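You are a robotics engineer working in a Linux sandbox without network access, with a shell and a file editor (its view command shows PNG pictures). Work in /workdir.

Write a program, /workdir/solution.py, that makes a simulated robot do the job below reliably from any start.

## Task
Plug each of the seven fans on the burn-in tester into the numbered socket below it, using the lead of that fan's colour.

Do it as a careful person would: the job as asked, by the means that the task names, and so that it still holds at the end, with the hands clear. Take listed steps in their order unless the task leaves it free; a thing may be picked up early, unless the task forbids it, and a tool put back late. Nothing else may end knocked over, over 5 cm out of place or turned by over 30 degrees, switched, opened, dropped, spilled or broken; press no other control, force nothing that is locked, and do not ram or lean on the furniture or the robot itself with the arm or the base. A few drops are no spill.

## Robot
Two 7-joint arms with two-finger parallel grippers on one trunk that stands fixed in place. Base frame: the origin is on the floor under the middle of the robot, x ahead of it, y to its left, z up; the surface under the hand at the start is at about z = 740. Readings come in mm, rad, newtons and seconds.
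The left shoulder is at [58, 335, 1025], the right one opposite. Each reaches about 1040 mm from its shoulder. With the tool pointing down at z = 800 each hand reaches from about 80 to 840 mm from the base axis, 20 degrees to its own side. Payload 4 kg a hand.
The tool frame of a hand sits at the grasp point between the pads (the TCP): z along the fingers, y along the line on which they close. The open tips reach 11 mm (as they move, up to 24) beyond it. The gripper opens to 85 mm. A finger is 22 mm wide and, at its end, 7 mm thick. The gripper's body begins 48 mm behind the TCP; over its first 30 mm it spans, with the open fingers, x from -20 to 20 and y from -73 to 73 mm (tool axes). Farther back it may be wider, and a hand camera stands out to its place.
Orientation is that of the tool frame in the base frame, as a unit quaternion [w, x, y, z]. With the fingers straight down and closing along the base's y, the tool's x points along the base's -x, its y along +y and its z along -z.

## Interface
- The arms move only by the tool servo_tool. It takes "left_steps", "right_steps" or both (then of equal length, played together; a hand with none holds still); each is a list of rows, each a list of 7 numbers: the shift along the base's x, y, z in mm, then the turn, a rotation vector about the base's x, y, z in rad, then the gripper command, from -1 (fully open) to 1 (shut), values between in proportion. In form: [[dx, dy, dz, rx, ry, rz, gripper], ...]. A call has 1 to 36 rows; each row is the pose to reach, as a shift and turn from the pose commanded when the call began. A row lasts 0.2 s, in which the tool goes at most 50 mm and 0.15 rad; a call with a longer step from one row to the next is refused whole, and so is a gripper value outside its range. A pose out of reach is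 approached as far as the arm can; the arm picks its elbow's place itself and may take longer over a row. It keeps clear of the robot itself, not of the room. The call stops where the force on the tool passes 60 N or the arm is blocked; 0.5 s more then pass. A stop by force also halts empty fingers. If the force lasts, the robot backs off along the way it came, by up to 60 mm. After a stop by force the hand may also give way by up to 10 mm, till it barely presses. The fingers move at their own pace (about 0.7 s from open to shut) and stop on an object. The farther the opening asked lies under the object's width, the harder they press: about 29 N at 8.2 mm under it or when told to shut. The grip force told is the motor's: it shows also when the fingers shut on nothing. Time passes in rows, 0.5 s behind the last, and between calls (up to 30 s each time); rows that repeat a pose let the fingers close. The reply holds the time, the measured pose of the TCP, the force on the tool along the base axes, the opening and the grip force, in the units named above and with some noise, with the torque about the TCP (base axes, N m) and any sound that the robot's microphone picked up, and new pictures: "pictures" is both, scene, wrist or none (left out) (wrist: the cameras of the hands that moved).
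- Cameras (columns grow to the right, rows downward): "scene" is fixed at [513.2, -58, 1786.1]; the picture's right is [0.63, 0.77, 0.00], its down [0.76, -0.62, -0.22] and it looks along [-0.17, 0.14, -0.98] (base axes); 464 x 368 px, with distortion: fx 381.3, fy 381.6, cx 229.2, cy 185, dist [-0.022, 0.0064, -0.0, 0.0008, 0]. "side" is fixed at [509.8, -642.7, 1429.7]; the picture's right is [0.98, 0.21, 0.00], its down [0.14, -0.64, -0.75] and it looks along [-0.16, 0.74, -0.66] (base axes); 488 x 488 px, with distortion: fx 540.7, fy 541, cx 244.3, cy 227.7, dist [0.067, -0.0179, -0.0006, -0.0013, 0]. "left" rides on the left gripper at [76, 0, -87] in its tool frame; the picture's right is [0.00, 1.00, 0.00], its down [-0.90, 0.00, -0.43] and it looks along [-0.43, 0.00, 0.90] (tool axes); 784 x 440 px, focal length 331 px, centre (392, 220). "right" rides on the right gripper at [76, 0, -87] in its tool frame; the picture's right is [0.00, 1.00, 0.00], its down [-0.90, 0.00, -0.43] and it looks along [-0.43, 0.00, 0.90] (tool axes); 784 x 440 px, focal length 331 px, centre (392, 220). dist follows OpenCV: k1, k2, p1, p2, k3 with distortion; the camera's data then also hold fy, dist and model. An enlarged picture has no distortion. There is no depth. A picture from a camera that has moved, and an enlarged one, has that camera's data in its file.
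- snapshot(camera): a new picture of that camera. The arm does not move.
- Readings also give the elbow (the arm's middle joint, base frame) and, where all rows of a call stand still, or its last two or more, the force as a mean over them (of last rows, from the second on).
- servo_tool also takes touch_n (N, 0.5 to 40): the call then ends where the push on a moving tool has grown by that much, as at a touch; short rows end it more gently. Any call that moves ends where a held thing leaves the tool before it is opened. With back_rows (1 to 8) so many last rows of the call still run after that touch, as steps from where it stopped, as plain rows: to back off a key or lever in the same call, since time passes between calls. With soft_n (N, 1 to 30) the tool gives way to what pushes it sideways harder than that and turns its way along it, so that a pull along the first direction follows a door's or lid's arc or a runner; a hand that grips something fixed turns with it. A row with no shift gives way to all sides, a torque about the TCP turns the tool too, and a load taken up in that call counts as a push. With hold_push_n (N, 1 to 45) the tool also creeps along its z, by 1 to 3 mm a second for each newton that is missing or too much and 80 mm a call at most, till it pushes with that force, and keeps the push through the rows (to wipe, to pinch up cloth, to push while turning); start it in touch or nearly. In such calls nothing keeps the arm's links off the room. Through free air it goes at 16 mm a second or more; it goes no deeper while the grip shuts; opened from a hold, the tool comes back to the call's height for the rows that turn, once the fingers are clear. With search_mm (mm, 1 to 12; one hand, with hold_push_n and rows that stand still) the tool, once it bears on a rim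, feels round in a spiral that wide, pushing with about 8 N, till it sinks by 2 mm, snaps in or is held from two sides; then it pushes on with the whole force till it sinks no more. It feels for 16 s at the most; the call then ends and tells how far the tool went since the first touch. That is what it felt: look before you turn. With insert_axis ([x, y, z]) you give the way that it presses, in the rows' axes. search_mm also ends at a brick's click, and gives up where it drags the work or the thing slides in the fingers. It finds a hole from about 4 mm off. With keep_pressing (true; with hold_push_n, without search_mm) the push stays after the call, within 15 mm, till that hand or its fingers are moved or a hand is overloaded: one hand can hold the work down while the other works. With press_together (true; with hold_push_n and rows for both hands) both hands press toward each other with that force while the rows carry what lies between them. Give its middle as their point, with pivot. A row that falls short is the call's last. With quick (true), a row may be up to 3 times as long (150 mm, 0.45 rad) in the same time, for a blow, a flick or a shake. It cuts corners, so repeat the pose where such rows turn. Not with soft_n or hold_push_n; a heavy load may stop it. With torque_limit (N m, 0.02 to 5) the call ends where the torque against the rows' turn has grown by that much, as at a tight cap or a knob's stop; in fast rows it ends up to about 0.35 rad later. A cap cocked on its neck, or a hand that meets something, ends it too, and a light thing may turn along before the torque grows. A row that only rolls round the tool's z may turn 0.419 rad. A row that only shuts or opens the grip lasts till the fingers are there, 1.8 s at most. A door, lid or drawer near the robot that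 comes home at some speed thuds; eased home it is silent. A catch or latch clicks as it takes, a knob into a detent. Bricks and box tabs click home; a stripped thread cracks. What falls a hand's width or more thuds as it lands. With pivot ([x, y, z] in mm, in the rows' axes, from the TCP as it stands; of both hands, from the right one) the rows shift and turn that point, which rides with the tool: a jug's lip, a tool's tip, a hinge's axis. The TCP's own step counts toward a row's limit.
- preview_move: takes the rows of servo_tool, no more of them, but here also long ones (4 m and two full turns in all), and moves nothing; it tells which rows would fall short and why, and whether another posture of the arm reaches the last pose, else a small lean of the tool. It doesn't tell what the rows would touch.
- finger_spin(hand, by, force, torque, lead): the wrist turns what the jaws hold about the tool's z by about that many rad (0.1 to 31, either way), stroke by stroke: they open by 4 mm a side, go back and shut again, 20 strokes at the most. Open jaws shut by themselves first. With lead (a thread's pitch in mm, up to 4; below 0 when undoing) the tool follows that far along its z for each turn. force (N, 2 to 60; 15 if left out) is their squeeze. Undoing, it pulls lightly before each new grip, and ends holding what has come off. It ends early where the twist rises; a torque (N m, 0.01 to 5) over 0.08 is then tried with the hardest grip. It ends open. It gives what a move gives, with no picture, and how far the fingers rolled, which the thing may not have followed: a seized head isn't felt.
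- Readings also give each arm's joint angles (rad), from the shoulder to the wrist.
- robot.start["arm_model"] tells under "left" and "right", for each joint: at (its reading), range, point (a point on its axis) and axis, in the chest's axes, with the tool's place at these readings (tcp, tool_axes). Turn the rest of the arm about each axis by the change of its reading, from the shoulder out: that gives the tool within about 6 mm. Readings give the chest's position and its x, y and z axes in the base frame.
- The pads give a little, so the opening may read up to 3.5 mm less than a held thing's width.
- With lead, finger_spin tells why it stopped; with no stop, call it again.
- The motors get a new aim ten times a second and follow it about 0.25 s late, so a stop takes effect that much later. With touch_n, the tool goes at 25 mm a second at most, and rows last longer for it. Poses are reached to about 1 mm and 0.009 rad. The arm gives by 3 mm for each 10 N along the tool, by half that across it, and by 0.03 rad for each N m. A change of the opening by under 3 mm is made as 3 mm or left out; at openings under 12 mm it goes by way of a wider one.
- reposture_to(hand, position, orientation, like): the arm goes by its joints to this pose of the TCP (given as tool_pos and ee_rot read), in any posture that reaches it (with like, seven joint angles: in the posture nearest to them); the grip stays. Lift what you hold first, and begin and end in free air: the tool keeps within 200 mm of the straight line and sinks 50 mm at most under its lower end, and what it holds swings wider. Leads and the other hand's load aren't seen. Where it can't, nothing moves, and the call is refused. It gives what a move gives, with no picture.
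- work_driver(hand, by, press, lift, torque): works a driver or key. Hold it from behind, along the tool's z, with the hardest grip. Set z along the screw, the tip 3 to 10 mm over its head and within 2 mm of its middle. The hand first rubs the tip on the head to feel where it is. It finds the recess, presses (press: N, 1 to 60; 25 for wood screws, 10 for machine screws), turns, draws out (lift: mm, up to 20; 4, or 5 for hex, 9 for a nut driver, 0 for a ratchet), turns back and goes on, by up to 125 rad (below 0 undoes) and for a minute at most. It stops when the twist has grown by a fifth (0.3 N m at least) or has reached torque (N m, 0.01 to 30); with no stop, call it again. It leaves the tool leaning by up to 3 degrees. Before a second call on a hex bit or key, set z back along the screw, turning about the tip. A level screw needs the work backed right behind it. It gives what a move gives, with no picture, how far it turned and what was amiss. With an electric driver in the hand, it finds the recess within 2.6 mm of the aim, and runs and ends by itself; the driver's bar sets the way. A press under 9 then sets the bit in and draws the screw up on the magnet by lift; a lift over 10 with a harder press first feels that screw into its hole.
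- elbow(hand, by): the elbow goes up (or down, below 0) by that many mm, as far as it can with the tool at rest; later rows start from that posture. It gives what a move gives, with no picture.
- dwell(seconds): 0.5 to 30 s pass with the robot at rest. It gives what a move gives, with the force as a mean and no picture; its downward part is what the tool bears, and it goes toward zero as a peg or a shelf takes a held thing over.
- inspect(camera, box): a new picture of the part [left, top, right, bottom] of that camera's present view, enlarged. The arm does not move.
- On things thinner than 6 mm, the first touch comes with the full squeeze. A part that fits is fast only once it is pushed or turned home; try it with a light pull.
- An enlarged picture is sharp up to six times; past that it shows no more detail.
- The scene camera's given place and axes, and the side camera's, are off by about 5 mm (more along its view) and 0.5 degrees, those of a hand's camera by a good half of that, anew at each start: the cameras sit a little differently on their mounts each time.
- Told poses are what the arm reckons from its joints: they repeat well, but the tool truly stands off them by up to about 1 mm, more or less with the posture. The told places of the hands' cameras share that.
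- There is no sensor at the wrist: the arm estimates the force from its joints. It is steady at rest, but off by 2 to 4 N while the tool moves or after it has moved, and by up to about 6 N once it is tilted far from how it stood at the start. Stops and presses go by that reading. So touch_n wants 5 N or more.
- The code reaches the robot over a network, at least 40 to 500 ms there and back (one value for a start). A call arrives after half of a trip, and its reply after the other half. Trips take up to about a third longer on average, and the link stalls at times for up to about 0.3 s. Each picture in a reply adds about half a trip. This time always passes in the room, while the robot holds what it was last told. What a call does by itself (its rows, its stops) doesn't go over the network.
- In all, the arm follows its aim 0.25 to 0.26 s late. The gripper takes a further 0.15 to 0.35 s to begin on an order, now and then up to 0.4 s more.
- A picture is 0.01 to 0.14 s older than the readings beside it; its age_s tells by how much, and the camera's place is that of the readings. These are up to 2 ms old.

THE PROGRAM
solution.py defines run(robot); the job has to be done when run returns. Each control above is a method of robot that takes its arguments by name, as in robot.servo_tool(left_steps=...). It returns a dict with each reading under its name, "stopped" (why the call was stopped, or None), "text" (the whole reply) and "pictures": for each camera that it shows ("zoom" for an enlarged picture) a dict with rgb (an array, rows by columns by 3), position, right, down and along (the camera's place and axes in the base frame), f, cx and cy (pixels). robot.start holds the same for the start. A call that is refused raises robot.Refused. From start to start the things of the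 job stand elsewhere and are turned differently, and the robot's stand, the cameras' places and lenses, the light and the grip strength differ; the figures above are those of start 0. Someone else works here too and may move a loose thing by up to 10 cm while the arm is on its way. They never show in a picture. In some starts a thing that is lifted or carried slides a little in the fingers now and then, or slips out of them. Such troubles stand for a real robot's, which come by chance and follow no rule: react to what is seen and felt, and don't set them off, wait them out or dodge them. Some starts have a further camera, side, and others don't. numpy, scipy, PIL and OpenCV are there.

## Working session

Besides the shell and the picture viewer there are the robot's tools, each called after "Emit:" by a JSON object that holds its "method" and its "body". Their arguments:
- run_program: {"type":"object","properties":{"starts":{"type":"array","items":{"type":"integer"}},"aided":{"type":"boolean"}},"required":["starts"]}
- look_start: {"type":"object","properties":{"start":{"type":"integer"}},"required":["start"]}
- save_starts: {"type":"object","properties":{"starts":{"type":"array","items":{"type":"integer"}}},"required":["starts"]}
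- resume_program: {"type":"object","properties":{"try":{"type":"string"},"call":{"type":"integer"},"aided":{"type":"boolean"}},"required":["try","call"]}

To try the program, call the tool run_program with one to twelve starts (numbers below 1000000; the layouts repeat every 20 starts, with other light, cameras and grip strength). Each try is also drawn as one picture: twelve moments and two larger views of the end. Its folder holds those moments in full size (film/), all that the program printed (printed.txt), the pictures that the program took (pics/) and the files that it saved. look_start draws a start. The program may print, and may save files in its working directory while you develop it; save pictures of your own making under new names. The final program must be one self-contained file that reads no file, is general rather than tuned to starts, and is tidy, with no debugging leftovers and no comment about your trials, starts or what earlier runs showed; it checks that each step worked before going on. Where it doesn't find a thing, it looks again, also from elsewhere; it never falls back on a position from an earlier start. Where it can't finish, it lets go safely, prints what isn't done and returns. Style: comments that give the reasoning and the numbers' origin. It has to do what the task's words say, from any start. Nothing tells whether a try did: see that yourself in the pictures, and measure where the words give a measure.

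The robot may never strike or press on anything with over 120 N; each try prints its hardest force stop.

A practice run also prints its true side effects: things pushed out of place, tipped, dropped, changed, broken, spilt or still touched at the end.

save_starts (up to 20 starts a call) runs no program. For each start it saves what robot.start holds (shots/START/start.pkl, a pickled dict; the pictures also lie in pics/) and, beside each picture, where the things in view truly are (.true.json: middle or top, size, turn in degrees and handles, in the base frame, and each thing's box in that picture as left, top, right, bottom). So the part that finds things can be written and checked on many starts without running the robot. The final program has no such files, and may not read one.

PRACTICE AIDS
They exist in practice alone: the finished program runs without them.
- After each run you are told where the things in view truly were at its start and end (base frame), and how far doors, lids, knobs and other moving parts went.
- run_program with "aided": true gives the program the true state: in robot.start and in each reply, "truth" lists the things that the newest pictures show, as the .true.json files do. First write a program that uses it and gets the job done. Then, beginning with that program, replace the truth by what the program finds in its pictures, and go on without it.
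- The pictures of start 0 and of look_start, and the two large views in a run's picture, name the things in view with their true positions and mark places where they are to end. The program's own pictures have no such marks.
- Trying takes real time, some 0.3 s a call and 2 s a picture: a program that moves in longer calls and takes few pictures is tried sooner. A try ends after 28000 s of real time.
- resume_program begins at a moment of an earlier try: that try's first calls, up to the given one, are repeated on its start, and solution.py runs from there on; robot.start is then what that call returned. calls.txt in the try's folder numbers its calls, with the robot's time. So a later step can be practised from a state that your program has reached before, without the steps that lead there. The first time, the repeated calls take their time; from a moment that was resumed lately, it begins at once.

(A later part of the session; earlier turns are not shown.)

```bash
cd /workdir && cat src/a_head.py src/b_view.py
```

```text
"""Plug the seven fans of the burn-in tester into their sockets.

Only the hand cameras are used. All places are in the tester's frame, in mm:
the origin lies on the table under socket 4, x runs into the panel, y to the
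left and z up.
"""
from contextlib import contextmanager
from dataclasses import dataclass
from itertools import islice, product

import cv2
import numpy as np
from scipy.optimize import linear_sum_assignment
from scipy.sparse import coo_array
from scipy.sparse.csgraph import dijkstra
from scipy.spatial.transform import Rotation

# The tester, as triangulated from enlarged hand-camera pictures.
SOCKETS = np.array([[0.0, 240.0 - 80.0 * i, 30.0] for i in range(7)])
PORTS = SOCKETS + [49.6, -40.0, 52.0]   # each fan's port, above its socket
PANEL_TOP = 51.3                        # height of the panel's upper edge
PANEL_LENGTH, PANEL_MIDDLE = 600.0, -20.0
TABLE_Z = 740.0                         # base frame, from the robot's data sheet

# Hues of the leads and their fans in degrees; white has none.
HUES = {"pink": 346, "orange": 21, "yellow": 45, "green": 145,
        "blue": 214, "purple": 266, "white": None}

# The gripper, from its data sheet.
FULL_OPENING = 85.0
FINGER_WIDTH, FINGER_THICKNESS = 22.0, 7.5
TOOL_DOWN = np.diag([-1.0, 1.0, -1.0])  # fingers down, closing along y
FINGER_REACH = 24.0                     # tips beyond the TCP when nearly shut

# The hand cameras in the tool frame, from their data sheet.
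CAMERA_PLACE = np.array([76.0, 0.0, -87.0])
CAMERA_AXES = np.array([[0, 1, 0], [-0.90, 0, -0.43], [-0.43, 0, 0.90]])
CAMERA_FOCAL, CAMERA_CENTRE = 331.0, np.array([392, 220])


class Trouble(Exception):
    """A step did not work; the text says how that showed."""


def turn(yaw=0.0, pitch=0.0, roll=0.0):
    """Rotation matrix; a positive pitch lifts the x axis."""
    return Rotation.from_euler("ZYX", [yaw, -pitch, roll]).as_matrix()


def angles(rotation):
    """Yaw, pitch and roll of a rotation matrix, as `turn` takes them."""
    return Rotation.from_matrix(rotation).as_euler("ZYX") * [1, -1, 1]


def ramp(value, low, high):
    return np.clip((value - low) / (high - low), 0.0, 1.0)


def peak_offset(before, at, after):
    """Where a parabola through three evenly spaced values has its top."""
    return 0.5 * (before - after) / np.minimum(before - 2 * at + after, -1e-9)


def robust_solve(misses, x, prior, spread, rounds):
    """Gauss-Newton from x on misses given in standard deviations; outliers lose
    weight. The result is also held to `prior`, within about `spread`."""
    for _ in range(rounds):
        r = misses(x)
        jacobian = np.array([(misses(x + 1e-5 * e) - r) / 1e-5 for e in np.eye(len(x))])
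        weighted = jacobian / (1 + (r / 2) ** 2)
        x = x - np.linalg.solve(weighted @ jacobian.T + np.diag(spread ** -2.0),
                                weighted @ r + (x - prior) / spread ** 2)
    return x


# ---------------------------------------------------------------- pictures

class View:
    """A hand-camera picture, placed in the frame given by `origin` and `axes`.

    `mount` corrects the camera's told pose: a shift and a turn in its own axes.
    """

    def __init__(self, picture, mount, origin, axes):
        self.picture = picture
        self.rgb = picture["rgb"]
        self.focal = picture["f"]
        self.centre = np.array([picture["cx"], picture["cy"]]) - 0.5  # to pixel indices
        told = np.array([picture["right"], picture["down"], picture["along"]])
        self.place = (picture["position"] + mount[:3] @ told - origin) @ axes
        self.axes = Rotation.from_rotvec(mount[3:]).as_matrix() @ told @ axes
        self.strengths = {}

    def pixels(self, points):
        seen = (np.asarray(points, float) - self.place) @ self.axes.T
        return self.centre + self.focal * seen[..., :2] / np.maximum(seen[..., 2:], 1e-3)

    def on_plane(self, pixels, axis, value):
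        """The points seen at these pixels whose coordinate `axis` is `value`."""
        flat = (np.asarray(pixels, float) - self.centre) / self.focal
        rays = flat @ self.axes[:2] + self.axes[2]
        return self.place + rays * ((value - self.place[axis]) / rays[..., axis:axis + 1])

    def scale(self, point):
        """Pixels per mm at a point."""
        return self.focal / max((np.asarray(point) - self.place) @ self.axes[2], 1.0)

    def shows(self, point, margin):
        u, v = self.pixels(point)
        rows, columns = self.rgb.shape[:2]
        return margin < u < columns - margin and margin < v < rows - margin

    def sample(self, image, points):
        return read_pixels(image, self.pixels(points))

    def strength(self, colour):
        """How strongly each pixel shows a lead's colour, in grey levels.

        It is linear in the pixel's values, so a blurred edge stays in its place.
        """
        if colour not in self.strengths:
            rgb = cv2.GaussianBlur(self.rgb.astype(np.float32), (0, 0), 0.6)
            level = 2 * rgb.min(2) - rgb.max(2) if HUES[colour] is None else chroma(rgb, HUES[colour])[0]
            self.strengths[colour] = level.astype(np.float32)
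        return self.strengths[colour]

    def masks(self):
        """Per colour, 0 to 1: whether a pixel shows that lead rather than the green table."""
        hue, saturation, value = cv2.split(cv2.cvtColor(self.rgb.astype(np.float32), cv2.COLOR_RGB2HSV))
        table = (abs(hue - 155) < 40) & (saturation > 0.12) & (value > 35)
        table[:8, :8] = True    # never empty
        brightness = np.percentile(value[table], 60)
        # The weakest lead has as much chroma as the table has brightness, white is twice
        # as bright and green three times as green; the steps lie about half way.
        steps = {"white": 1.3 * brightness,
                 "green": max(1.9 * np.percentile(self.strength("green")[table], 60), 0.35 * brightness)}
        strongest = np.max([self.strength(colour) for colour in HUES if HUES[colour]], axis=0)
        masks = {}
        for colour in HUES:
            strength = self.strength(colour)
            mask = ramp(strength / steps.get(colour, 0.55 * brightness), 0.75, 1.25)
            masks[colour] = (mask * (strength >= strongest)).astype(np.float32)
        return masks


def read_pixels(image, pixels):
    pixels = pixels.astype(np.float32)
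    return cv2.remap(image, pixels[..., 0], pixels[..., 1], cv2.INTER_LINEAR)


def chroma(rgb, hue):
    """The parts of a colour's chroma along a hue and across it."""
    a = rgb[..., 0] - (rgb[..., 1] + rgb[..., 2]) / 2
    b = (rgb[..., 1] - rgb[..., 2]) * 0.866
    cos, sin = np.cos(np.radians(hue)), np.sin(np.radians(hue))
    return a * cos + b * sin, b * cos - a * sin


def grid(xs, ys, zs):
    """Points of a plane along the axes: two ranges and one number."""
    return np.stack(np.meshgrid(xs, ys, zs, indexing="ij"), -1).squeeze()


# -------------------------------------------------------------- the tester

def find_panel_edge(views):
    """Place and yaw of the long edge between the dark panel and the light top.

    The views are in the base frame. Returns None unless most of the edge shows.
    """
    images = []
    for view in views:
        light = np.log(cv2.GaussianBlur(view.rgb.min(2).astype(np.float32), (0, 0), 1) + 15)
        valid = np.ones_like(light)
        valid[268:] = 0     # the open fingers begin at this row
        images.append(np.dstack([light * valid, valid]))
    plane = grid(np.arange(-250, 300, 2.0), np.arange(-600, 700, 2.0), 0.0)
    best_score, best = 0.25, None    # an edge seen whole scores up to 0.6
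    for yaw in np.radians(np.arange(-15, 15.1, 0.5)):
        points = plane @ turn(yaw).T + [550, 0, TABLE_Z + PANEL_TOP]
        total = sum(view.sample(image, points) for view, image in zip(views, images))
        seen = total[..., 1] > 0.99
        light = total[..., 0] / np.maximum(total[..., 1], 1e-3)
        rise = np.where(seen[8:] & seen[:-8], np.clip(light[8:] - light[:-8], 0, 1) - 0.4, 0)
        score = cv2.blur(rise, (int(PANEL_LENGTH / 2), 7), borderType=cv2.BORDER_CONSTANT)
        i, j = np.unravel_index(score.argmax(), score.shape)
        if score[i, j] > best_score:
            origin = points[i + 4, j] - turn(yaw) @ [0, PANEL_MIDDLE, PANEL_TOP]
            best_score, best = score[i, j], (origin, yaw)
    return best


def match_hole(view, hole, reach_y, reach_z):
    """Where an empty socket or port really shows, as a pixel, or None.

    The upright face round the expected place is resampled and compared with a
    drawing: a white frame and a bright rim round a socket, a dark slot for a port.
    """
    if not view.shows(hole, 12):
        return None
    step = 0.25
    is_socket = hole[2] < PANEL_TOP
    half_y, half_z = (18.0, 14.5) if is_socket else (8.0, 6.0)

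    def face(y, z):
        return grid(0.0, np.arange(-y, y + step / 2, step), np.arange(-z, z + step / 2, step))

    def box(width, height):
        inside = ramp([width / 2, height / 2] - abs(face(half_y, half_z)[..., 1:]), -step / 2, step / 2)
        return inside.prod(-1)

    if is_socket:
        drawing = box(31, 26) - box(28.6, 24) + box(14.6, 6.8) - 1.3 * box(13.4, 5.6)
    else:
        drawing = -box(9.5, 3.7)
    per_mm = np.linalg.norm(view.pixels(hole + np.eye(3)[1:]) - view.pixels(hole), axis=1)
    blur = 0.7 / per_mm / step      # the camera blurs by about 0.7 px
    drawing = cv2.GaussianBlur(drawing.astype(np.float32), (0, 0), sigmaX=blur[1], sigmaY=blur[0])
    seen = view.sample(view.rgb.astype(np.float32).mean(2), hole + face(half_y + reach_y, half_z + reach_z))
    fit = cv2.matchTemplate(seen, drawing, cv2.TM_CCOEFF_NORMED)
    i, j = np.unravel_index(fit.argmax(), fit.shape)
    inner = 0 < i < fit.shape[0] - 1 and 0 < j < fit.shape[1] - 1
    if not inner or fit[i, j] < (0.7 if is_socket else 0.82):
        return None
    shift = [0, (i + peak_offset(*fit[i - 1:i + 2, j])) * step - reach_y,
             (j + peak_offset(*fit[i, j - 1:j + 2])) * step - reach_z]
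    return view.pixels(hole + shift)


def adjust_camera(pictures, origin, yaw):
    """Fit the camera's mount and the tester's pose to the holes in several pictures.

    Returns the mount, the origin, the yaw and how many holes fit within a pixel.
    """
    holes = np.vstack([SOCKETS, PORTS])
    start = np.r_[np.zeros(6), origin, yaw]
    # Mount: a good half of 5 mm and 0.5 degrees (data sheet). Tester: the rough find.
    spread = np.r_[3, 3, 3, 0.006, 0.006, 0.006, 10, 20, 10, 0.03]

    def views(x):
        return [View(picture, x[:6], x[6:9], turn(x[9])) for picture in pictures]

    def misses(x):
        return np.concatenate([(view.pixels(holes[list(found)]) - np.reshape(list(found.values()), (-1, 2)))
                               for view, found in zip(views(x), sightings)])

    x = start
    for reach_y, reach_z, noise in ((25, 14, 2.0), (6, 6, 0.5), (3, 3, 0.3)):
        sightings = [{n: pixel for n, hole in enumerate(holes)
                      if (pixel := match_hole(view, hole, reach_y, reach_z)) is not None}
                     for view in views(x)]
        x = robust_solve(lambda x: misses(x).ravel() / noise, x, start, spread, 8)
    return x[:6], x[6:9], x[9], int((np.linalg.norm(misses(x), axis=1) < 1).sum())


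def fan_colours(views):
    """The colour name of each fan, read beside its port; every name is used once."""
    cost = np.zeros((7, 7))
    for i, port in enumerate(PORTS):
        # The empty port shows, so nothing hides that end face.
        clear = [view for view in views if match_hole(view, port, 3, 3) is not None]
        if not clear:
            raise Trouble(f"fan {i + 1} was not seen")
        patch = port + grid(0.0, [-9.0, -7.0, 7.0, 9.0], [-3.0, 0.0, 3.0, 6.0])
        rgb = np.median([view.sample(view.rgb, patch) for view in clear], axis=(0, 1, 2))
        for j, hue in enumerate(HUES.values()):
            along, across = chroma(rgb / rgb.max(), hue or 0)
            wanted = 0.0 if hue is None else 0.4    # the fans are pastel
            cost[i, j] = (along - wanted) ** 2 + across ** 2
    return [list(HUES)[j] for j in linear_sum_assignment(cost)[1]]
```

```bash
cd /workdir && cat src/c_plug.py src/d_arm.py
```

```text
# --------------------------------------------------------------- the plugs

def ring(x, width, height, radius):
    """Corner points of a rounded rectangle across a plug's axis."""
    arc = np.linspace(0, np.pi / 2, 4)
    corner = np.c_[width / 2 - radius + radius * np.cos(arc), height / 2 - radius + radius * np.sin(arc)]
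    points = np.vstack([corner * sign for sign in ([1, 1], [1, -1], [-1, 1], [-1, -1])])
    return np.c_[np.full(len(points), x), points]


CORD, SLEEVE = 3.6, 5.6     # thickness of the cord, and of the sleeve between it and a plug's body


class Kind:
    """A plug's shape, measured in enlarged pictures. Its frame sits in the middle
    of the coloured body, with x toward the metal tip."""

    def __init__(self, name, length, width, height, tip, holes):
        self.name, self.length, self.width, self.height = name, length, width, height
        self.tip, self.holes = tip, holes
        front = self.front = length / 2
        self.body = np.vstack([ring(front, width - 1, height - 1, 2.3), ring(front - 0.5, width, height, 2.8),
                               ring(2 - front, width, height, 2.8), ring(-front, width - 4, height - 2.4, 2.2)])
        self.sleeve = np.vstack([ring(-front, SLEEVE, SLEEVE, 2.8), ring(-front - 8, 4.6, 4.6, 2.3)])
        self.cord = np.vstack([ring(-front - 8, CORD, CORD, 1.8), ring(-front - 16, CORD, CORD, 1.8)])
        self.metal = np.vstack([ring(front, width - 4.5, height / 2, 1), ring(front + tip, width - 4.5, height / 2, 1)])


WIDE = Kind("wide", 24.0, 17.0, 9.2, 8.5, SOCKETS)
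SMALL = Kind("small", 22.0, 12.5, 8.3, 6.5, PORTS)


@dataclass
class Plug:
    colour: str
    kind: Kind
    pose: np.ndarray        # x, y, z, yaw, pitch, roll
    quality: float = 0.0    # the share of its outline that the pictures confirmed

    @property
    def rotation(self):
        return turn(*self.pose[3:])

    def points(self, own):
        """Points given in the plug's own frame."""
        return np.asarray(own, float) @ self.rotation.T + self.pose[:3]


def outline(view, plug):
    """Points round a plug's outline in its own frame, with the picture's outward normals."""
    parts = []
    for corners, count in ((plug.kind.body, 72), (plug.kind.sleeve, 20)):
        pixels = view.pixels(plug.points(corners))
        order = cv2.convexHull(pixels.astype(np.float32), returnPoints=False)[:, 0]
        order = np.r_[order, order[0]]
        sides = np.diff(pixels[order], axis=0)
        lengths = np.linalg.norm(sides, axis=1)
        ends = np.cumsum(lengths)
        along = (np.arange(count) + 0.5) * ends[-1] / count
        side = np.searchsorted(ends, along)
        share = (1 - (ends[side] - along) / lengths[side])[:, None]
        points = corners[order[side]] * (1 - share) + corners[order[side + 1]] * share
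        normals = sides[side][:, ::-1] * [1, -1] / lengths[side, None]
        parts.append((points, normals, pixels[order].astype(np.float32)))
    kept = []
    for (points, normals, _), (_, _, other) in (parts, parts[::-1]):
        # No edge shows where body, sleeve and cord run into each other.
        margin = 0.7 * view.scale(plug.pose[:3])
        free = np.array([cv2.pointPolygonTest(other, tuple(p), True) < -margin
                         for p in view.pixels(plug.points(points))])
        free &= points[:, 0] > -plug.kind.front - 7.9
        kept.append((points[free], normals[free]))
    return [np.vstack(part) for part in zip(*kept)]


def find_edges(view, plug, reach, held):
    """Look along each outline normal, `reach` mm either way, for the colour's end.

    Returns the outline points, their normals, the edges' pixels, and which were found.
    """
    points, normals = outline(view, plug)
    if held:    # the pads mirror the plug's colour, so its sides show no true edge
        free = abs(points[:, 1]) < plug.kind.width / 2 - 0.8
        points, normals = points[free], normals[free]
    pixels = view.pixels(plug.points(points))
    strength = view.strength(plug.colour)
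    half = max(reach * view.scale(plug.pose[:3]), 1.5)
    steps = np.arange(-np.ceil(half) - 2.5, np.ceil(half) + 2.6, 0.5)
    profile = read_pixels(strength, pixels[:, None] + steps[:, None] * normals[:, None])
    fall = profile[:, :-4] - profile[:, 4:]     # over two pixels
    offsets = steps[2:-2]
    best = 3 + (fall * np.exp(-0.5 * (offsets / half) ** 2))[:, 3:-3].argmax(1)
    rows = np.arange(len(best))
    top = grid(np.linspace(-8, 8, 5), np.linspace(-3, 3, 3), plug.kind.height / 2)
    level = np.median(view.sample(strength, plug.points(top)))
    found = (fall[rows, best] > max(0.1 * level, 6)) & (profile[rows, best + 7] < 0.7 * profile[rows, best - 3])
    fine = np.clip(peak_offset(fall[rows, best - 1], fall[rows, best], fall[rows, best + 1]), -1, 1)
    return points, normals, pixels + (offsets[best] + 0.5 * fine)[:, None] * normals, found


def fit_plug(views, guess, spread, held=False):
    """Refine a plug's pose on its outline in the views; `spread` says how far
    each number of the guess may be off."""
    plug = Plug(guess.colour, guess.kind, guess.pose)

    def misses(pose):
        moved = Plug(plug.colour, plug.kind, pose)
        return [((view.pixels(moved.points(points)) - pixels) * normals).sum(1)[found] / view.scale(pose[:3])
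                for view, (points, normals, pixels, found) in zip(views, edges)]

    for reach in (3.0, 1.5, 0.8):
        edges = [find_edges(view, plug, reach, held) for view in views]
        # Neighbouring edge points err alike, about 16 of them; so the guess counts 16 times.
        plug.pose = robust_solve(lambda pose: np.concatenate(misses(pose)) / (0.15 * reach),
                                 plug.pose, guess.pose, np.array(spread) / 4, 4)
    plug.quality = min((abs(miss) < max(0.5, 0.8 / view.scale(plug.pose[:3]))).sum() / max(len(edge[0]), 1)
                       for view, miss, edge in zip(views, misses(plug.pose), edges))
    return plug


LYING = [10, 10, 0.4, 0.6, 0.04, 0.04]     # how far a guessed pose on the table may be off
IN_HOLE = [3, 1, 0.3, 0.02, 0.02, 0.02]    # and one in a socket or port
GOOD = 0.55                                # outline share from which a plug counts as seen


def paint(view, plug, parts, corner, shape):
    """A plug's parts as this view shows them on a 1 mm map of the plane z = 4."""
    image = np.zeros(shape, np.uint8)
    for part in parts:
        flat = view.on_plane(view.pixels(plug.points(part)), 2, 4.0)[:, 1::-1] - corner[::-1]
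        cv2.fillConvexPoly(image, cv2.convexHull(np.round(flat * 8).astype(np.int32)), 1, shift=3)
    return image


class Map:
    """The table below the camera as one view shows it, a pixel to the mm."""

    def __init__(self, view, seated):
        self.view = view
        self.corner = np.round(view.place[:2] - [110, 165])
        self.points = grid(self.corner[0] + np.arange(290), self.corner[1] + np.arange(330), 4.0)
        before_panel = self.points[..., 0] < -1
        self.masks = {colour: view.sample(mask, self.points) * before_panel for colour, mask in view.masks().items()}
        self.anything = np.max(list(self.masks.values()), axis=0)
        for plug in seated:
            self.masks[plug.colour][self.silhouette(plug, 2)] = 0

    def covers(self, plug):
        """Whether a plug lies in the part that shows well: under 30 degrees from plumb."""
        return abs(plug.pose[1] - self.view.place[1]) < 135 and all(
            self.view.shows(end, 14) for end in plug.points([[-22, 0, 0], [14, 0, 0]]))

    def silhouette(self, plug, margin):
        kind = plug.kind
        image = paint(self.view, plug, (kind.metal, kind.body, kind.sleeve, kind.cord),
                      self.corner, self.anything.shape)
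        return cv2.dilate(image, np.ones((2 * margin + 1,) * 2, np.uint8)) > 0

    def cord(self, first, last):
        """Points along the cord between a lead's plugs: the cheapest way across the map. Its own
        colour costs least, bare table most; it may be hidden by other leads or out of view."""
        unseen = 1 - self.view.sample(np.ones(self.view.rgb.shape[:2], np.float32), self.points)
        own = cv2.blur(self.masks[first.colour], (3, 3))
        cost = np.select([own > 0.05, unseen > 0.5, cv2.blur(self.anything, (3, 3)) > 0.05],
                         [2 - own, 3, 15], 100)[::2, ::2]
        node = np.arange(cost.size).reshape(cost.shape)
        steps = ((node[1:], node[:-1], 1), (node[:, 1:], node[:, :-1], 1),
                 (node[1:, 1:], node[:-1, :-1], 1.4), (node[1:, :-1], node[:-1, 1:], 1.4))
        a, b, length = np.hstack([[a.ravel(), b.ravel(), np.full(a.size, length)] for a, b, length in steps])
        a, b = a.astype(np.int32), b.astype(np.int32)
        graph = coo_array((length * (cost.flat[a] + cost.flat[b]), (a, b)), shape=(cost.size,) * 2)
        points = self.points[::2, ::2].reshape(-1, 3)
        start, goal = (np.linalg.norm(self.view.pixels(points) - self.view.pixels(plug.points(plug.kind.cord).mean(0)),
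                                      axis=1).argmin() for plug in (first, last))
        before = dijkstra(graph, directed=False, indices=start, return_predecessors=True)[1]
        way = [goal]
        while way[-1] != start:
            way.append(before[way[-1]])
        return points[way[3:-3]] * [1, 1, 0.6]     # the first 6 mm go between the fingers anyway

    def plugs(self, colour, kinds):
        """The plugs of a colour that lie on the table, by kind."""
        own = self.masks[colour]
        # A plug fills a 10 mm square; a cord, 3.6 mm thick, fills less than half of it.
        thick = cv2.GaussianBlur(cv2.blur(own, (10, 10)), (0, 0), 2)
        # Another lead may lie across a plug, so it counts neither for nor against.
        evidence = np.pad(np.maximum(own, 0.5 * self.anything), 45).astype(np.float32)
        fits = []
        for _ in range(4):
            i, j = np.unravel_index(thick.argmax(), thick.shape)
            if thick[i, j] < 0.55:
                break
            cv2.circle(thick, (int(j), int(i)), 13, 0, -1)
            for kind in kinds:
                guesses = self.guess_poses(colour, kind, evidence[i:i + 91, j:j + 91], self.points[i, j])
                fits += [fit_plug([self.view], guess, LYING) for guess in guesses]
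        found = {}
        for plug in sorted(fits, key=lambda plug: -plug.quality - 0.3 * self.has_cord(plug)):
            apart = all(np.linalg.norm(plug.pose[:2] - other.pose[:2]) > 11 for other in found.values())
            if apart and plug.quality > GOOD and self.covers(plug):
                found.setdefault(plug.kind, plug)
        return found

    def has_cord(self, plug):
        """0 to 1: whether a cord runs on from the sleeve. It tells the plug's ends apart."""
        behind = plug.points(grid(-plug.kind.front - np.array([11, 14, 17]), np.arange(-3, 4), 0.0))
        return self.read(self.masks[plug.colour], behind).max(1).mean()

    def read(self, image, points):
        """A map's values where the view shows these points."""
        flat = self.view.on_plane(self.view.pixels(points), 2, 4.0)
        return read_pixels(image, flat[..., 1::-1] - self.corner[::-1])

    def guess_poses(self, colour, kind, window, middle):
        """The pose whose silhouette best covers a 91 mm window's colour, and
        the best one that points the other way."""
        scored = []
        for yaw in np.radians(np.arange(-180, 180, 15)):
            plug = Plug(colour, kind, np.array([middle[0], middle[1], kind.height / 2, yaw, 0, 0]))
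            inside = paint(self.view, plug, (kind.body, kind.sleeve, kind.cord), middle[:2] - 36, (73, 73))
            around = cv2.dilate(inside, np.ones((7, 7), np.uint8)) - inside
            kernel = inside / max(inside.sum(), 1) - around / max(around.sum(), 1)
            score = cv2.matchTemplate(window, kernel.astype(np.float32), cv2.TM_CCORR)
            plug.pose[:2] += np.array(np.unravel_index(score.argmax(), score.shape)) - 9
            scored.append((score.max(), plug))
        ranked = [plug for score, plug in sorted(scored, key=lambda pair: -pair[0]) if score > 0.45]
        return ranked[:1] + [plug for plug in ranked if np.cos(plug.pose[3] - ranked[0].pose[3]) < 0][:1]


# ---------------------------------------------------------------- the arms

class Arm:
    """One arm and its camera. Poses are in the tester's frame as this arm sees it
    (the base frame until the tester is found). The hand's axes are those of the
    tester when the fingers point down and close along y."""

    def __init__(self, robot, side):
        self.robot, self.side = robot, side
        self.sign = 1 if side == "left" else -1
        self.reply = robot.start
        self.origin, self.axes = np.zeros(3), np.eye(3)
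        self.mount = np.zeros(6)
        self.gap = FULL_OPENING     # the opening last asked for
        self.load = None            # the held plug, with its place and rotation in the hand

    def reading(self, name):
        return np.array(self.reply[f"{self.side}_{name}"])

    @property
    def place(self):
        return (self.reading("tool_pos") - self.origin) @ self.axes

    @property
    def rotation(self):
        w, x, y, z = self.reading("ee_rot")
        return self.axes.T @ Rotation.from_quat([x, y, z, w]).as_matrix() @ TOOL_DOWN

    @property
    def force(self):
        return self.reading("force") @ self.axes

    def play(self, shifts, turns, pictures="none", **options):
        """One call of servo_tool; returns whether it ran to its end."""
        grip = 1 - 2 * self.gap / FULL_OPENING
        rows = [[*map(float, self.axes @ shift), *map(float, self.axes @ spin), float(grip)]
                for shift, spin in zip(shifts, turns)]
        try:
            self.reply = self.robot.servo_tool(**{f"{self.side}_steps": rows}, pictures=pictures, **options)
        except self.robot.Refused as refusal:
            raise Trouble(f"a move was refused ({refusal})") from refusal
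        watch(self) #D
        return not self.reply["stopped"]

    def shift(self, by, spin=np.zeros(3), step=40.0, rest=0, **options):
        """Go straight on from the commanded pose, then stand for `rest` rows."""
        count = int(max(np.linalg.norm(by) / step, np.linalg.norm(spin) / 0.12)) + 1
        shares = np.r_[np.arange(1, count + 1) / count, np.ones(rest)]
        return self.play(np.outer(shares, by), np.outer(shares, spin), **options)

    def move(self, place, rotation=None, **options):
        """Go straight to a pose; returns whether nothing stopped the hand."""
        spin = np.zeros(3) if rotation is None else Rotation.from_matrix(rotation @ self.rotation.T).as_rotvec()
        return self.shift(place - self.place, spin, **options)

    def reach(self, place, rotation=None, **options):
        """Go straight to a pose that has to be free."""
        if not self.move(place, rotation, **options) or np.linalg.norm(self.place - place) > 6:
            raise Trouble(f"the {self.side} hand did not get to {np.round(place)}")

    def travel(self, place, rotation, height, **options):
        """Go to a pose by way of a level path at `height` or above."""
        if self.place[2] < height - 5:
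            self.reach([*self.place[:2], height])
        if place[2] < height - 5:
            self.reach([*place[:2], height], rotation)
        self.reach(place, rotation, **options)

    def set_gap(self, gap):
        """Open or shut the fingers; returns the opening that they reach."""
        self.gap = gap
        self.shift(np.zeros(3), rest=2)
        return float(self.reading("opening"))

    def unwind(self):
        """Change to the posture with the wrist flipped and the elbow out. It leaves the last
        joint in the middle of its range; in the usual one the hand cannot turn both ways."""
        for x, y, height in ((480, 330, 310), (480, 230, 330), (450, 430, 310), (500, 280, 360)):
            try:
                self.reply = self.robot.reposture_to(
                    hand=self.side, position=[x, y * self.sign, TABLE_Z + height], orientation=[0, 0, 1, 0],
                    like=[-0.6, 0.5, -1.0, 1.5, -2.6, -1.4, -0.5])
                log('unwound', self.side, x, y, self.reading('joint angles'), self.reply['time']) #D
                return
            except self.robot.Refused:
                continue
        print(f"The {self.side} arm keeps its posture.")

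    def hold(self, plug):
        """Note where the held plug is now."""
        self.load = plug, (plug.pose[:3] - self.place) @ self.rotation, self.rotation.T @ plug.rotation

    @property
    def held(self):
        """The held plug, if it has not slid in the fingers."""
        plug, offset, rotation = self.load
        return Plug(plug.colour, plug.kind, np.r_[self.place + self.rotation @ offset, angles(self.rotation @ rotation)])

    def holds(self):
        return self.load is not None and self.reading("opening") > 2

    def carry(self, pose):
        """Take the held plug straight to a pose, feeling for anything that holds it back."""
        _, offset, rotation = self.load
        hand = turn(*pose[3:]) @ rotation.T
        free = self.move(pose[:3] - hand @ offset, hand, touch_n=10)
        if not self.holds():
            raise Trouble("it slipped out of the fingers")
        if not free or np.linalg.norm(self.held.pose[:3] - pose[:3]) > 6:
            raise Trouble("something held it back")

    def release(self):
        """Open the fingers by 4.5 mm a side, little enough to spare the neighbours."""
        self.load = None
        self.set_gap(max(float(self.reading("opening")) + 9, 14))

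    def view(self, picture=None):
        """The last reply's picture, or the one given, as a View."""
        return View(picture or self.reply["pictures"][self.side], self.mount, self.origin, self.axes)

    def close_up(self, point, width, height):
        """An enlarged picture of `width` by `height` px round a point."""
        camera = self.place + self.rotation @ TOOL_DOWN @ CAMERA_PLACE
        x, y, z = CAMERA_AXES @ TOOL_DOWN @ self.rotation.T @ (point - camera)
        half = np.array([width, height]) // 2
        middle = np.clip(CAMERA_CENTRE + CAMERA_FOCAL * np.array([x, y]) / z, half, 2 * CAMERA_CENTRE - half)
        box = [int(edge) for edge in (*(middle - half), *(middle + half))]
        return self.view(self.robot.inspect(camera=self.side, box=box)["pictures"]["zoom"])
```

```bash
cd /workdir && cat src/e_room.py src/z_dev.py
```

```text
# ---------------------------------------------------- room for the fingers

CLEAR = 150.0       # TCP height at which the fingers pass over the fans (97 high) and the cords
LOW = 125.0         # the same for a hand that is level and nearly shut
ROOMY = 1.5         # least room asked round the fingers; poses are reached to about 1 mm
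MAX_YAW = 1.4       # turned farther, the hand's camera would swing over the fans

PANEL = grid(0.0, np.arange(-1, 1, 0.005) * PANEL_LENGTH / 2 + PANEL_MIDDLE,
             np.linspace(10, PANEL_TOP, 5)).reshape(-1, 3)


@dataclass
class Grip:
    number: int
    place: np.ndarray
    rotation: np.ndarray
    gap: float      # the opening on the way down
    firm: bool      # whether the plug can be pushed home with it

    def room(self, points):
        """The least distance from points to the fingers and the space between them.

        The fingers' outline is measured in pictures. It widens upward, so a grip
        that has room also has it on the way down.
        """
        x, y, z = ((points - self.place) @ self.rotation).T
        height = z + FINGER_REACH
        half_x = np.interp(height, [22, 37, 45], [FINGER_WIDTH / 2, 14, 20])
        half_y = self.gap / 2 + np.interp(height, [22, 37, 51], [FINGER_THICKNESS, 14, 32])
        return np.max([abs(x) - half_x, abs(y) - half_y, -height], axis=0).min(initial=99)


def grips(plug):
    """Ways to take a plug by its sides, the best first."""
    kind = plug.kind
    backward = np.cos(plug.pose[3]) < 0
    # A seated plug is flush with the face round its hole, so the fingers stay 3 mm behind its front.
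    least = FINGER_WIDTH / 2 + 3 - kind.front
    ways = [(back, play, 0.0) for back in (least, least + 3, least + 6) for play in (9, 5)]
    # The fingers square a plug that lies askew between them.
    ways += [(back, 11, skew) for back in (least, least + 5) for skew in (-0.25, 0.25)]
    # By its rear end a plug can at least be moved.
    ways += [(back, 5, 0.0) for back in (kind.front, kind.front + 5)]
    for number, (back, play, skew) in enumerate(ways):
        roll = -plug.pose[5] if backward else plug.pose[5]
        rotation = turn(plug.pose[3] + skew + np.pi * backward, 0.0, roll)
        middle = plug.points([-back, 0, 0])
        # The lower tip ends 1.5 mm over the table; a raised plug is taken at its own height.
        height = max(1.5 + abs(rotation[2, 1]) * ((kind.width + play) / 2 + FINGER_THICKNESS), middle[2] - 5)
        place = middle + rotation[:, 2] * (FINGER_REACH + height - middle[2])
        yield Grip(number, place, rotation, kind.width + play, firm=back < kind.front and not backward)


def best_grip(plug, hard, cords, missed=()):
    """The first grip that has room, else the one with most. Hard things count
    first; a grip that has missed comes last among those that they allow."""
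    return max(grips(plug), key=lambda grip: (min(grip.room(hard), 0), grip.number not in missed,
                                              min(grip.room(hard), ROOMY), min(grip.room(cords) - CORD / 2, ROOMY)))


def solid(plug):
    """Points along the upper edges of a plug's body, tip and sleeve."""
    kind = plug.kind
    along = np.arange(-kind.front - 8, kind.front + kind.tip, 2.0)
    half = np.where(along < -kind.front, SLEEVE, np.where(along > kind.front, kind.width - 4.5, kind.width)) / 2
    return plug.points(np.vstack([np.c_[along, half * side, np.minimum(half, kind.height / 2)] for side in (-1, 0, 1)]))


# ---------------------------------------------------------------- the leads

LAG = 42.0          # how far one plug may go ahead before the springy cord splays the other
FRONT = -48.0       # the x at which a plug waits before the panel, with room for the turned hand
ASIDE = 4.0         # a small plug waits this far left of its port; seating the wide one draws it right
SHIFTS = 8          # a walk from 200 mm back takes five shifts


class End:
    """One end of a lead, and what is known of it."""

    def __init__(self, number, colour, kind):
        self.colour, self.kind, self.hole = colour, kind, kind.holes[number]
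        self.home = Plug(colour, kind, np.r_[self.hole - [kind.front, 0, 0], 0, 0, 0])
        self.seated = False
        self.lying = None                       # the loose plug, as last seen
        self.near = np.r_[-70, self.hole[1]]    # where to look for it first
        self.missed = set()                     # numbers of the grips that failed where it lies

    def __str__(self):
        return f"the {self.kind.name} plug of the {self.colour} lead"

    @property
    def plug(self):
        return self.home if self.seated else self.lying

    def laid_at(self, x, y):
        return Plug(self.colour, self.kind, np.array([x, y, self.kind.height / 2, 0, 0, 0]))

    @property
    def offset(self):
        """The loose plug's x, and how far it lies to the left of its hole."""
        return self.lying.pose[:2] - [0, self.hole[1]]

    @property
    def bulk(self):
        """Points that the fingers have to keep off. A seated plug's cord stands out level
        for some 40 mm; a finger that hooked it would pull the plug out."""
        if self.seated:
            return np.vstack([solid(self.home), self.hole + grid(np.arange(-70, -30, 3), [-3, 3], 0).reshape(-1, 3)])
        return solid(self.lying) if self.lying else np.zeros((0, 3))


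class Lead:
    def __init__(self, number, colour):
        self.number, self.colour = number, colour
        self.wide, self.small = self.ends = End(number, colour, WIDE), End(number, colour, SMALL)
        self.cord = np.zeros((0, 3))    # points of it on the table, as last seen
        self.failures = 0               # since its last step that worked
        self.shifts = 0                 # how often one of its plugs was only laid elsewhere

    @property
    def loose(self):
        return [end for end in self.ends if not end.seated]

    @property
    def flat(self):
        """Whether both plugs are known to lie on the table."""
        return all(end.lying for end in self.ends)

    def claims(self, point):
        """How deep a point lies in the ground that this lead covers, or will sweep on the way to its lane."""
        corners = [place for end in self.ends for place in (end.lying.pose[:2], [FRONT, end.hole[1]])]
        ground = cv2.convexHull(np.vstack([self.cord[:, :2], *corners]).astype(np.float32))
        return cv2.pointPolygonTest(ground, (float(point[0]), float(point[1])), True)

    def wishes(self):
        """The plugs that should go to their lanes next, each with the x to go to."""
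        if not self.flat or self.shifts >= SHIFTS:
            return []
        (wide_x, wide_y), (small_x, small_y) = self.wide.offset, self.small.offset
        small_waits = small_x > FRONT - 12 and abs(small_y - ASIDE) < 8
        wide_lags = wide_x + LAG < FRONT - 10
        # The lanes are 40 mm apart. A plug waits until the other has left its lane, so the cord isn't crossed.
        wishes = []
        if (abs(wide_y) > 10 or wide_lags) and small_y < 12:
            wishes.append((self.wide, min(small_x + LAG, FRONT)))
        if not small_waits and (wide_y > -10 or small_y >= 12):
            wishes.append((self.small, min(wide_x + LAG, FRONT)))
        return wishes




import pickle
np.set_printoptions(precision=2, suppress=True, linewidth=200)
_kept = []
_count = [0]
def log(*a):
    print(*[round(float(x), 2) if isinstance(x, (float, np.floating)) else x for x in a], file=open('trace.txt', 'a'))
def keep(tag, **k):
    _kept.append((tag, k))
    with open('kept.pkl', 'ab') as f: pickle.dump((tag, k), f)
def sketch(view, plugs, tag, cords=()):
    im = np.ascontiguousarray(view.rgb[..., ::-1])
    for p in (plugs if isinstance(plugs, list) else [plugs]):
        for part in (p.kind.body, p.kind.sleeve, p.kind.metal):
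            cv2.polylines(im, [(cv2.convexHull(view.pixels(p.points(part)).astype(np.float32)) * 16).astype(np.int32)], True, (0, 0, 255), 1, cv2.LINE_AA, 4)
    for c in cords:
        for u, v in view.pixels(c)[::3]: cv2.circle(im, (int(round(u)), int(round(v))), 1, (0, 0, 0), -1)
    _count[0] += 1
    cv2.imwrite(f's{_count[0]:03d}_{tag}.jpg', im); log(f'   -> s{_count[0]:03d}')
def watch(arm):
    q = arm.reading('joint angles')
    if arm.origin.any() and (q[1] < 0.15 or abs(q[[0, 2, 4, 6]]).max() > 2.95 or q[3] > 2.5 or q[5] > -0.15): log('   JOINTS', arm.side, arm.reading('tool_pos'), q)
```

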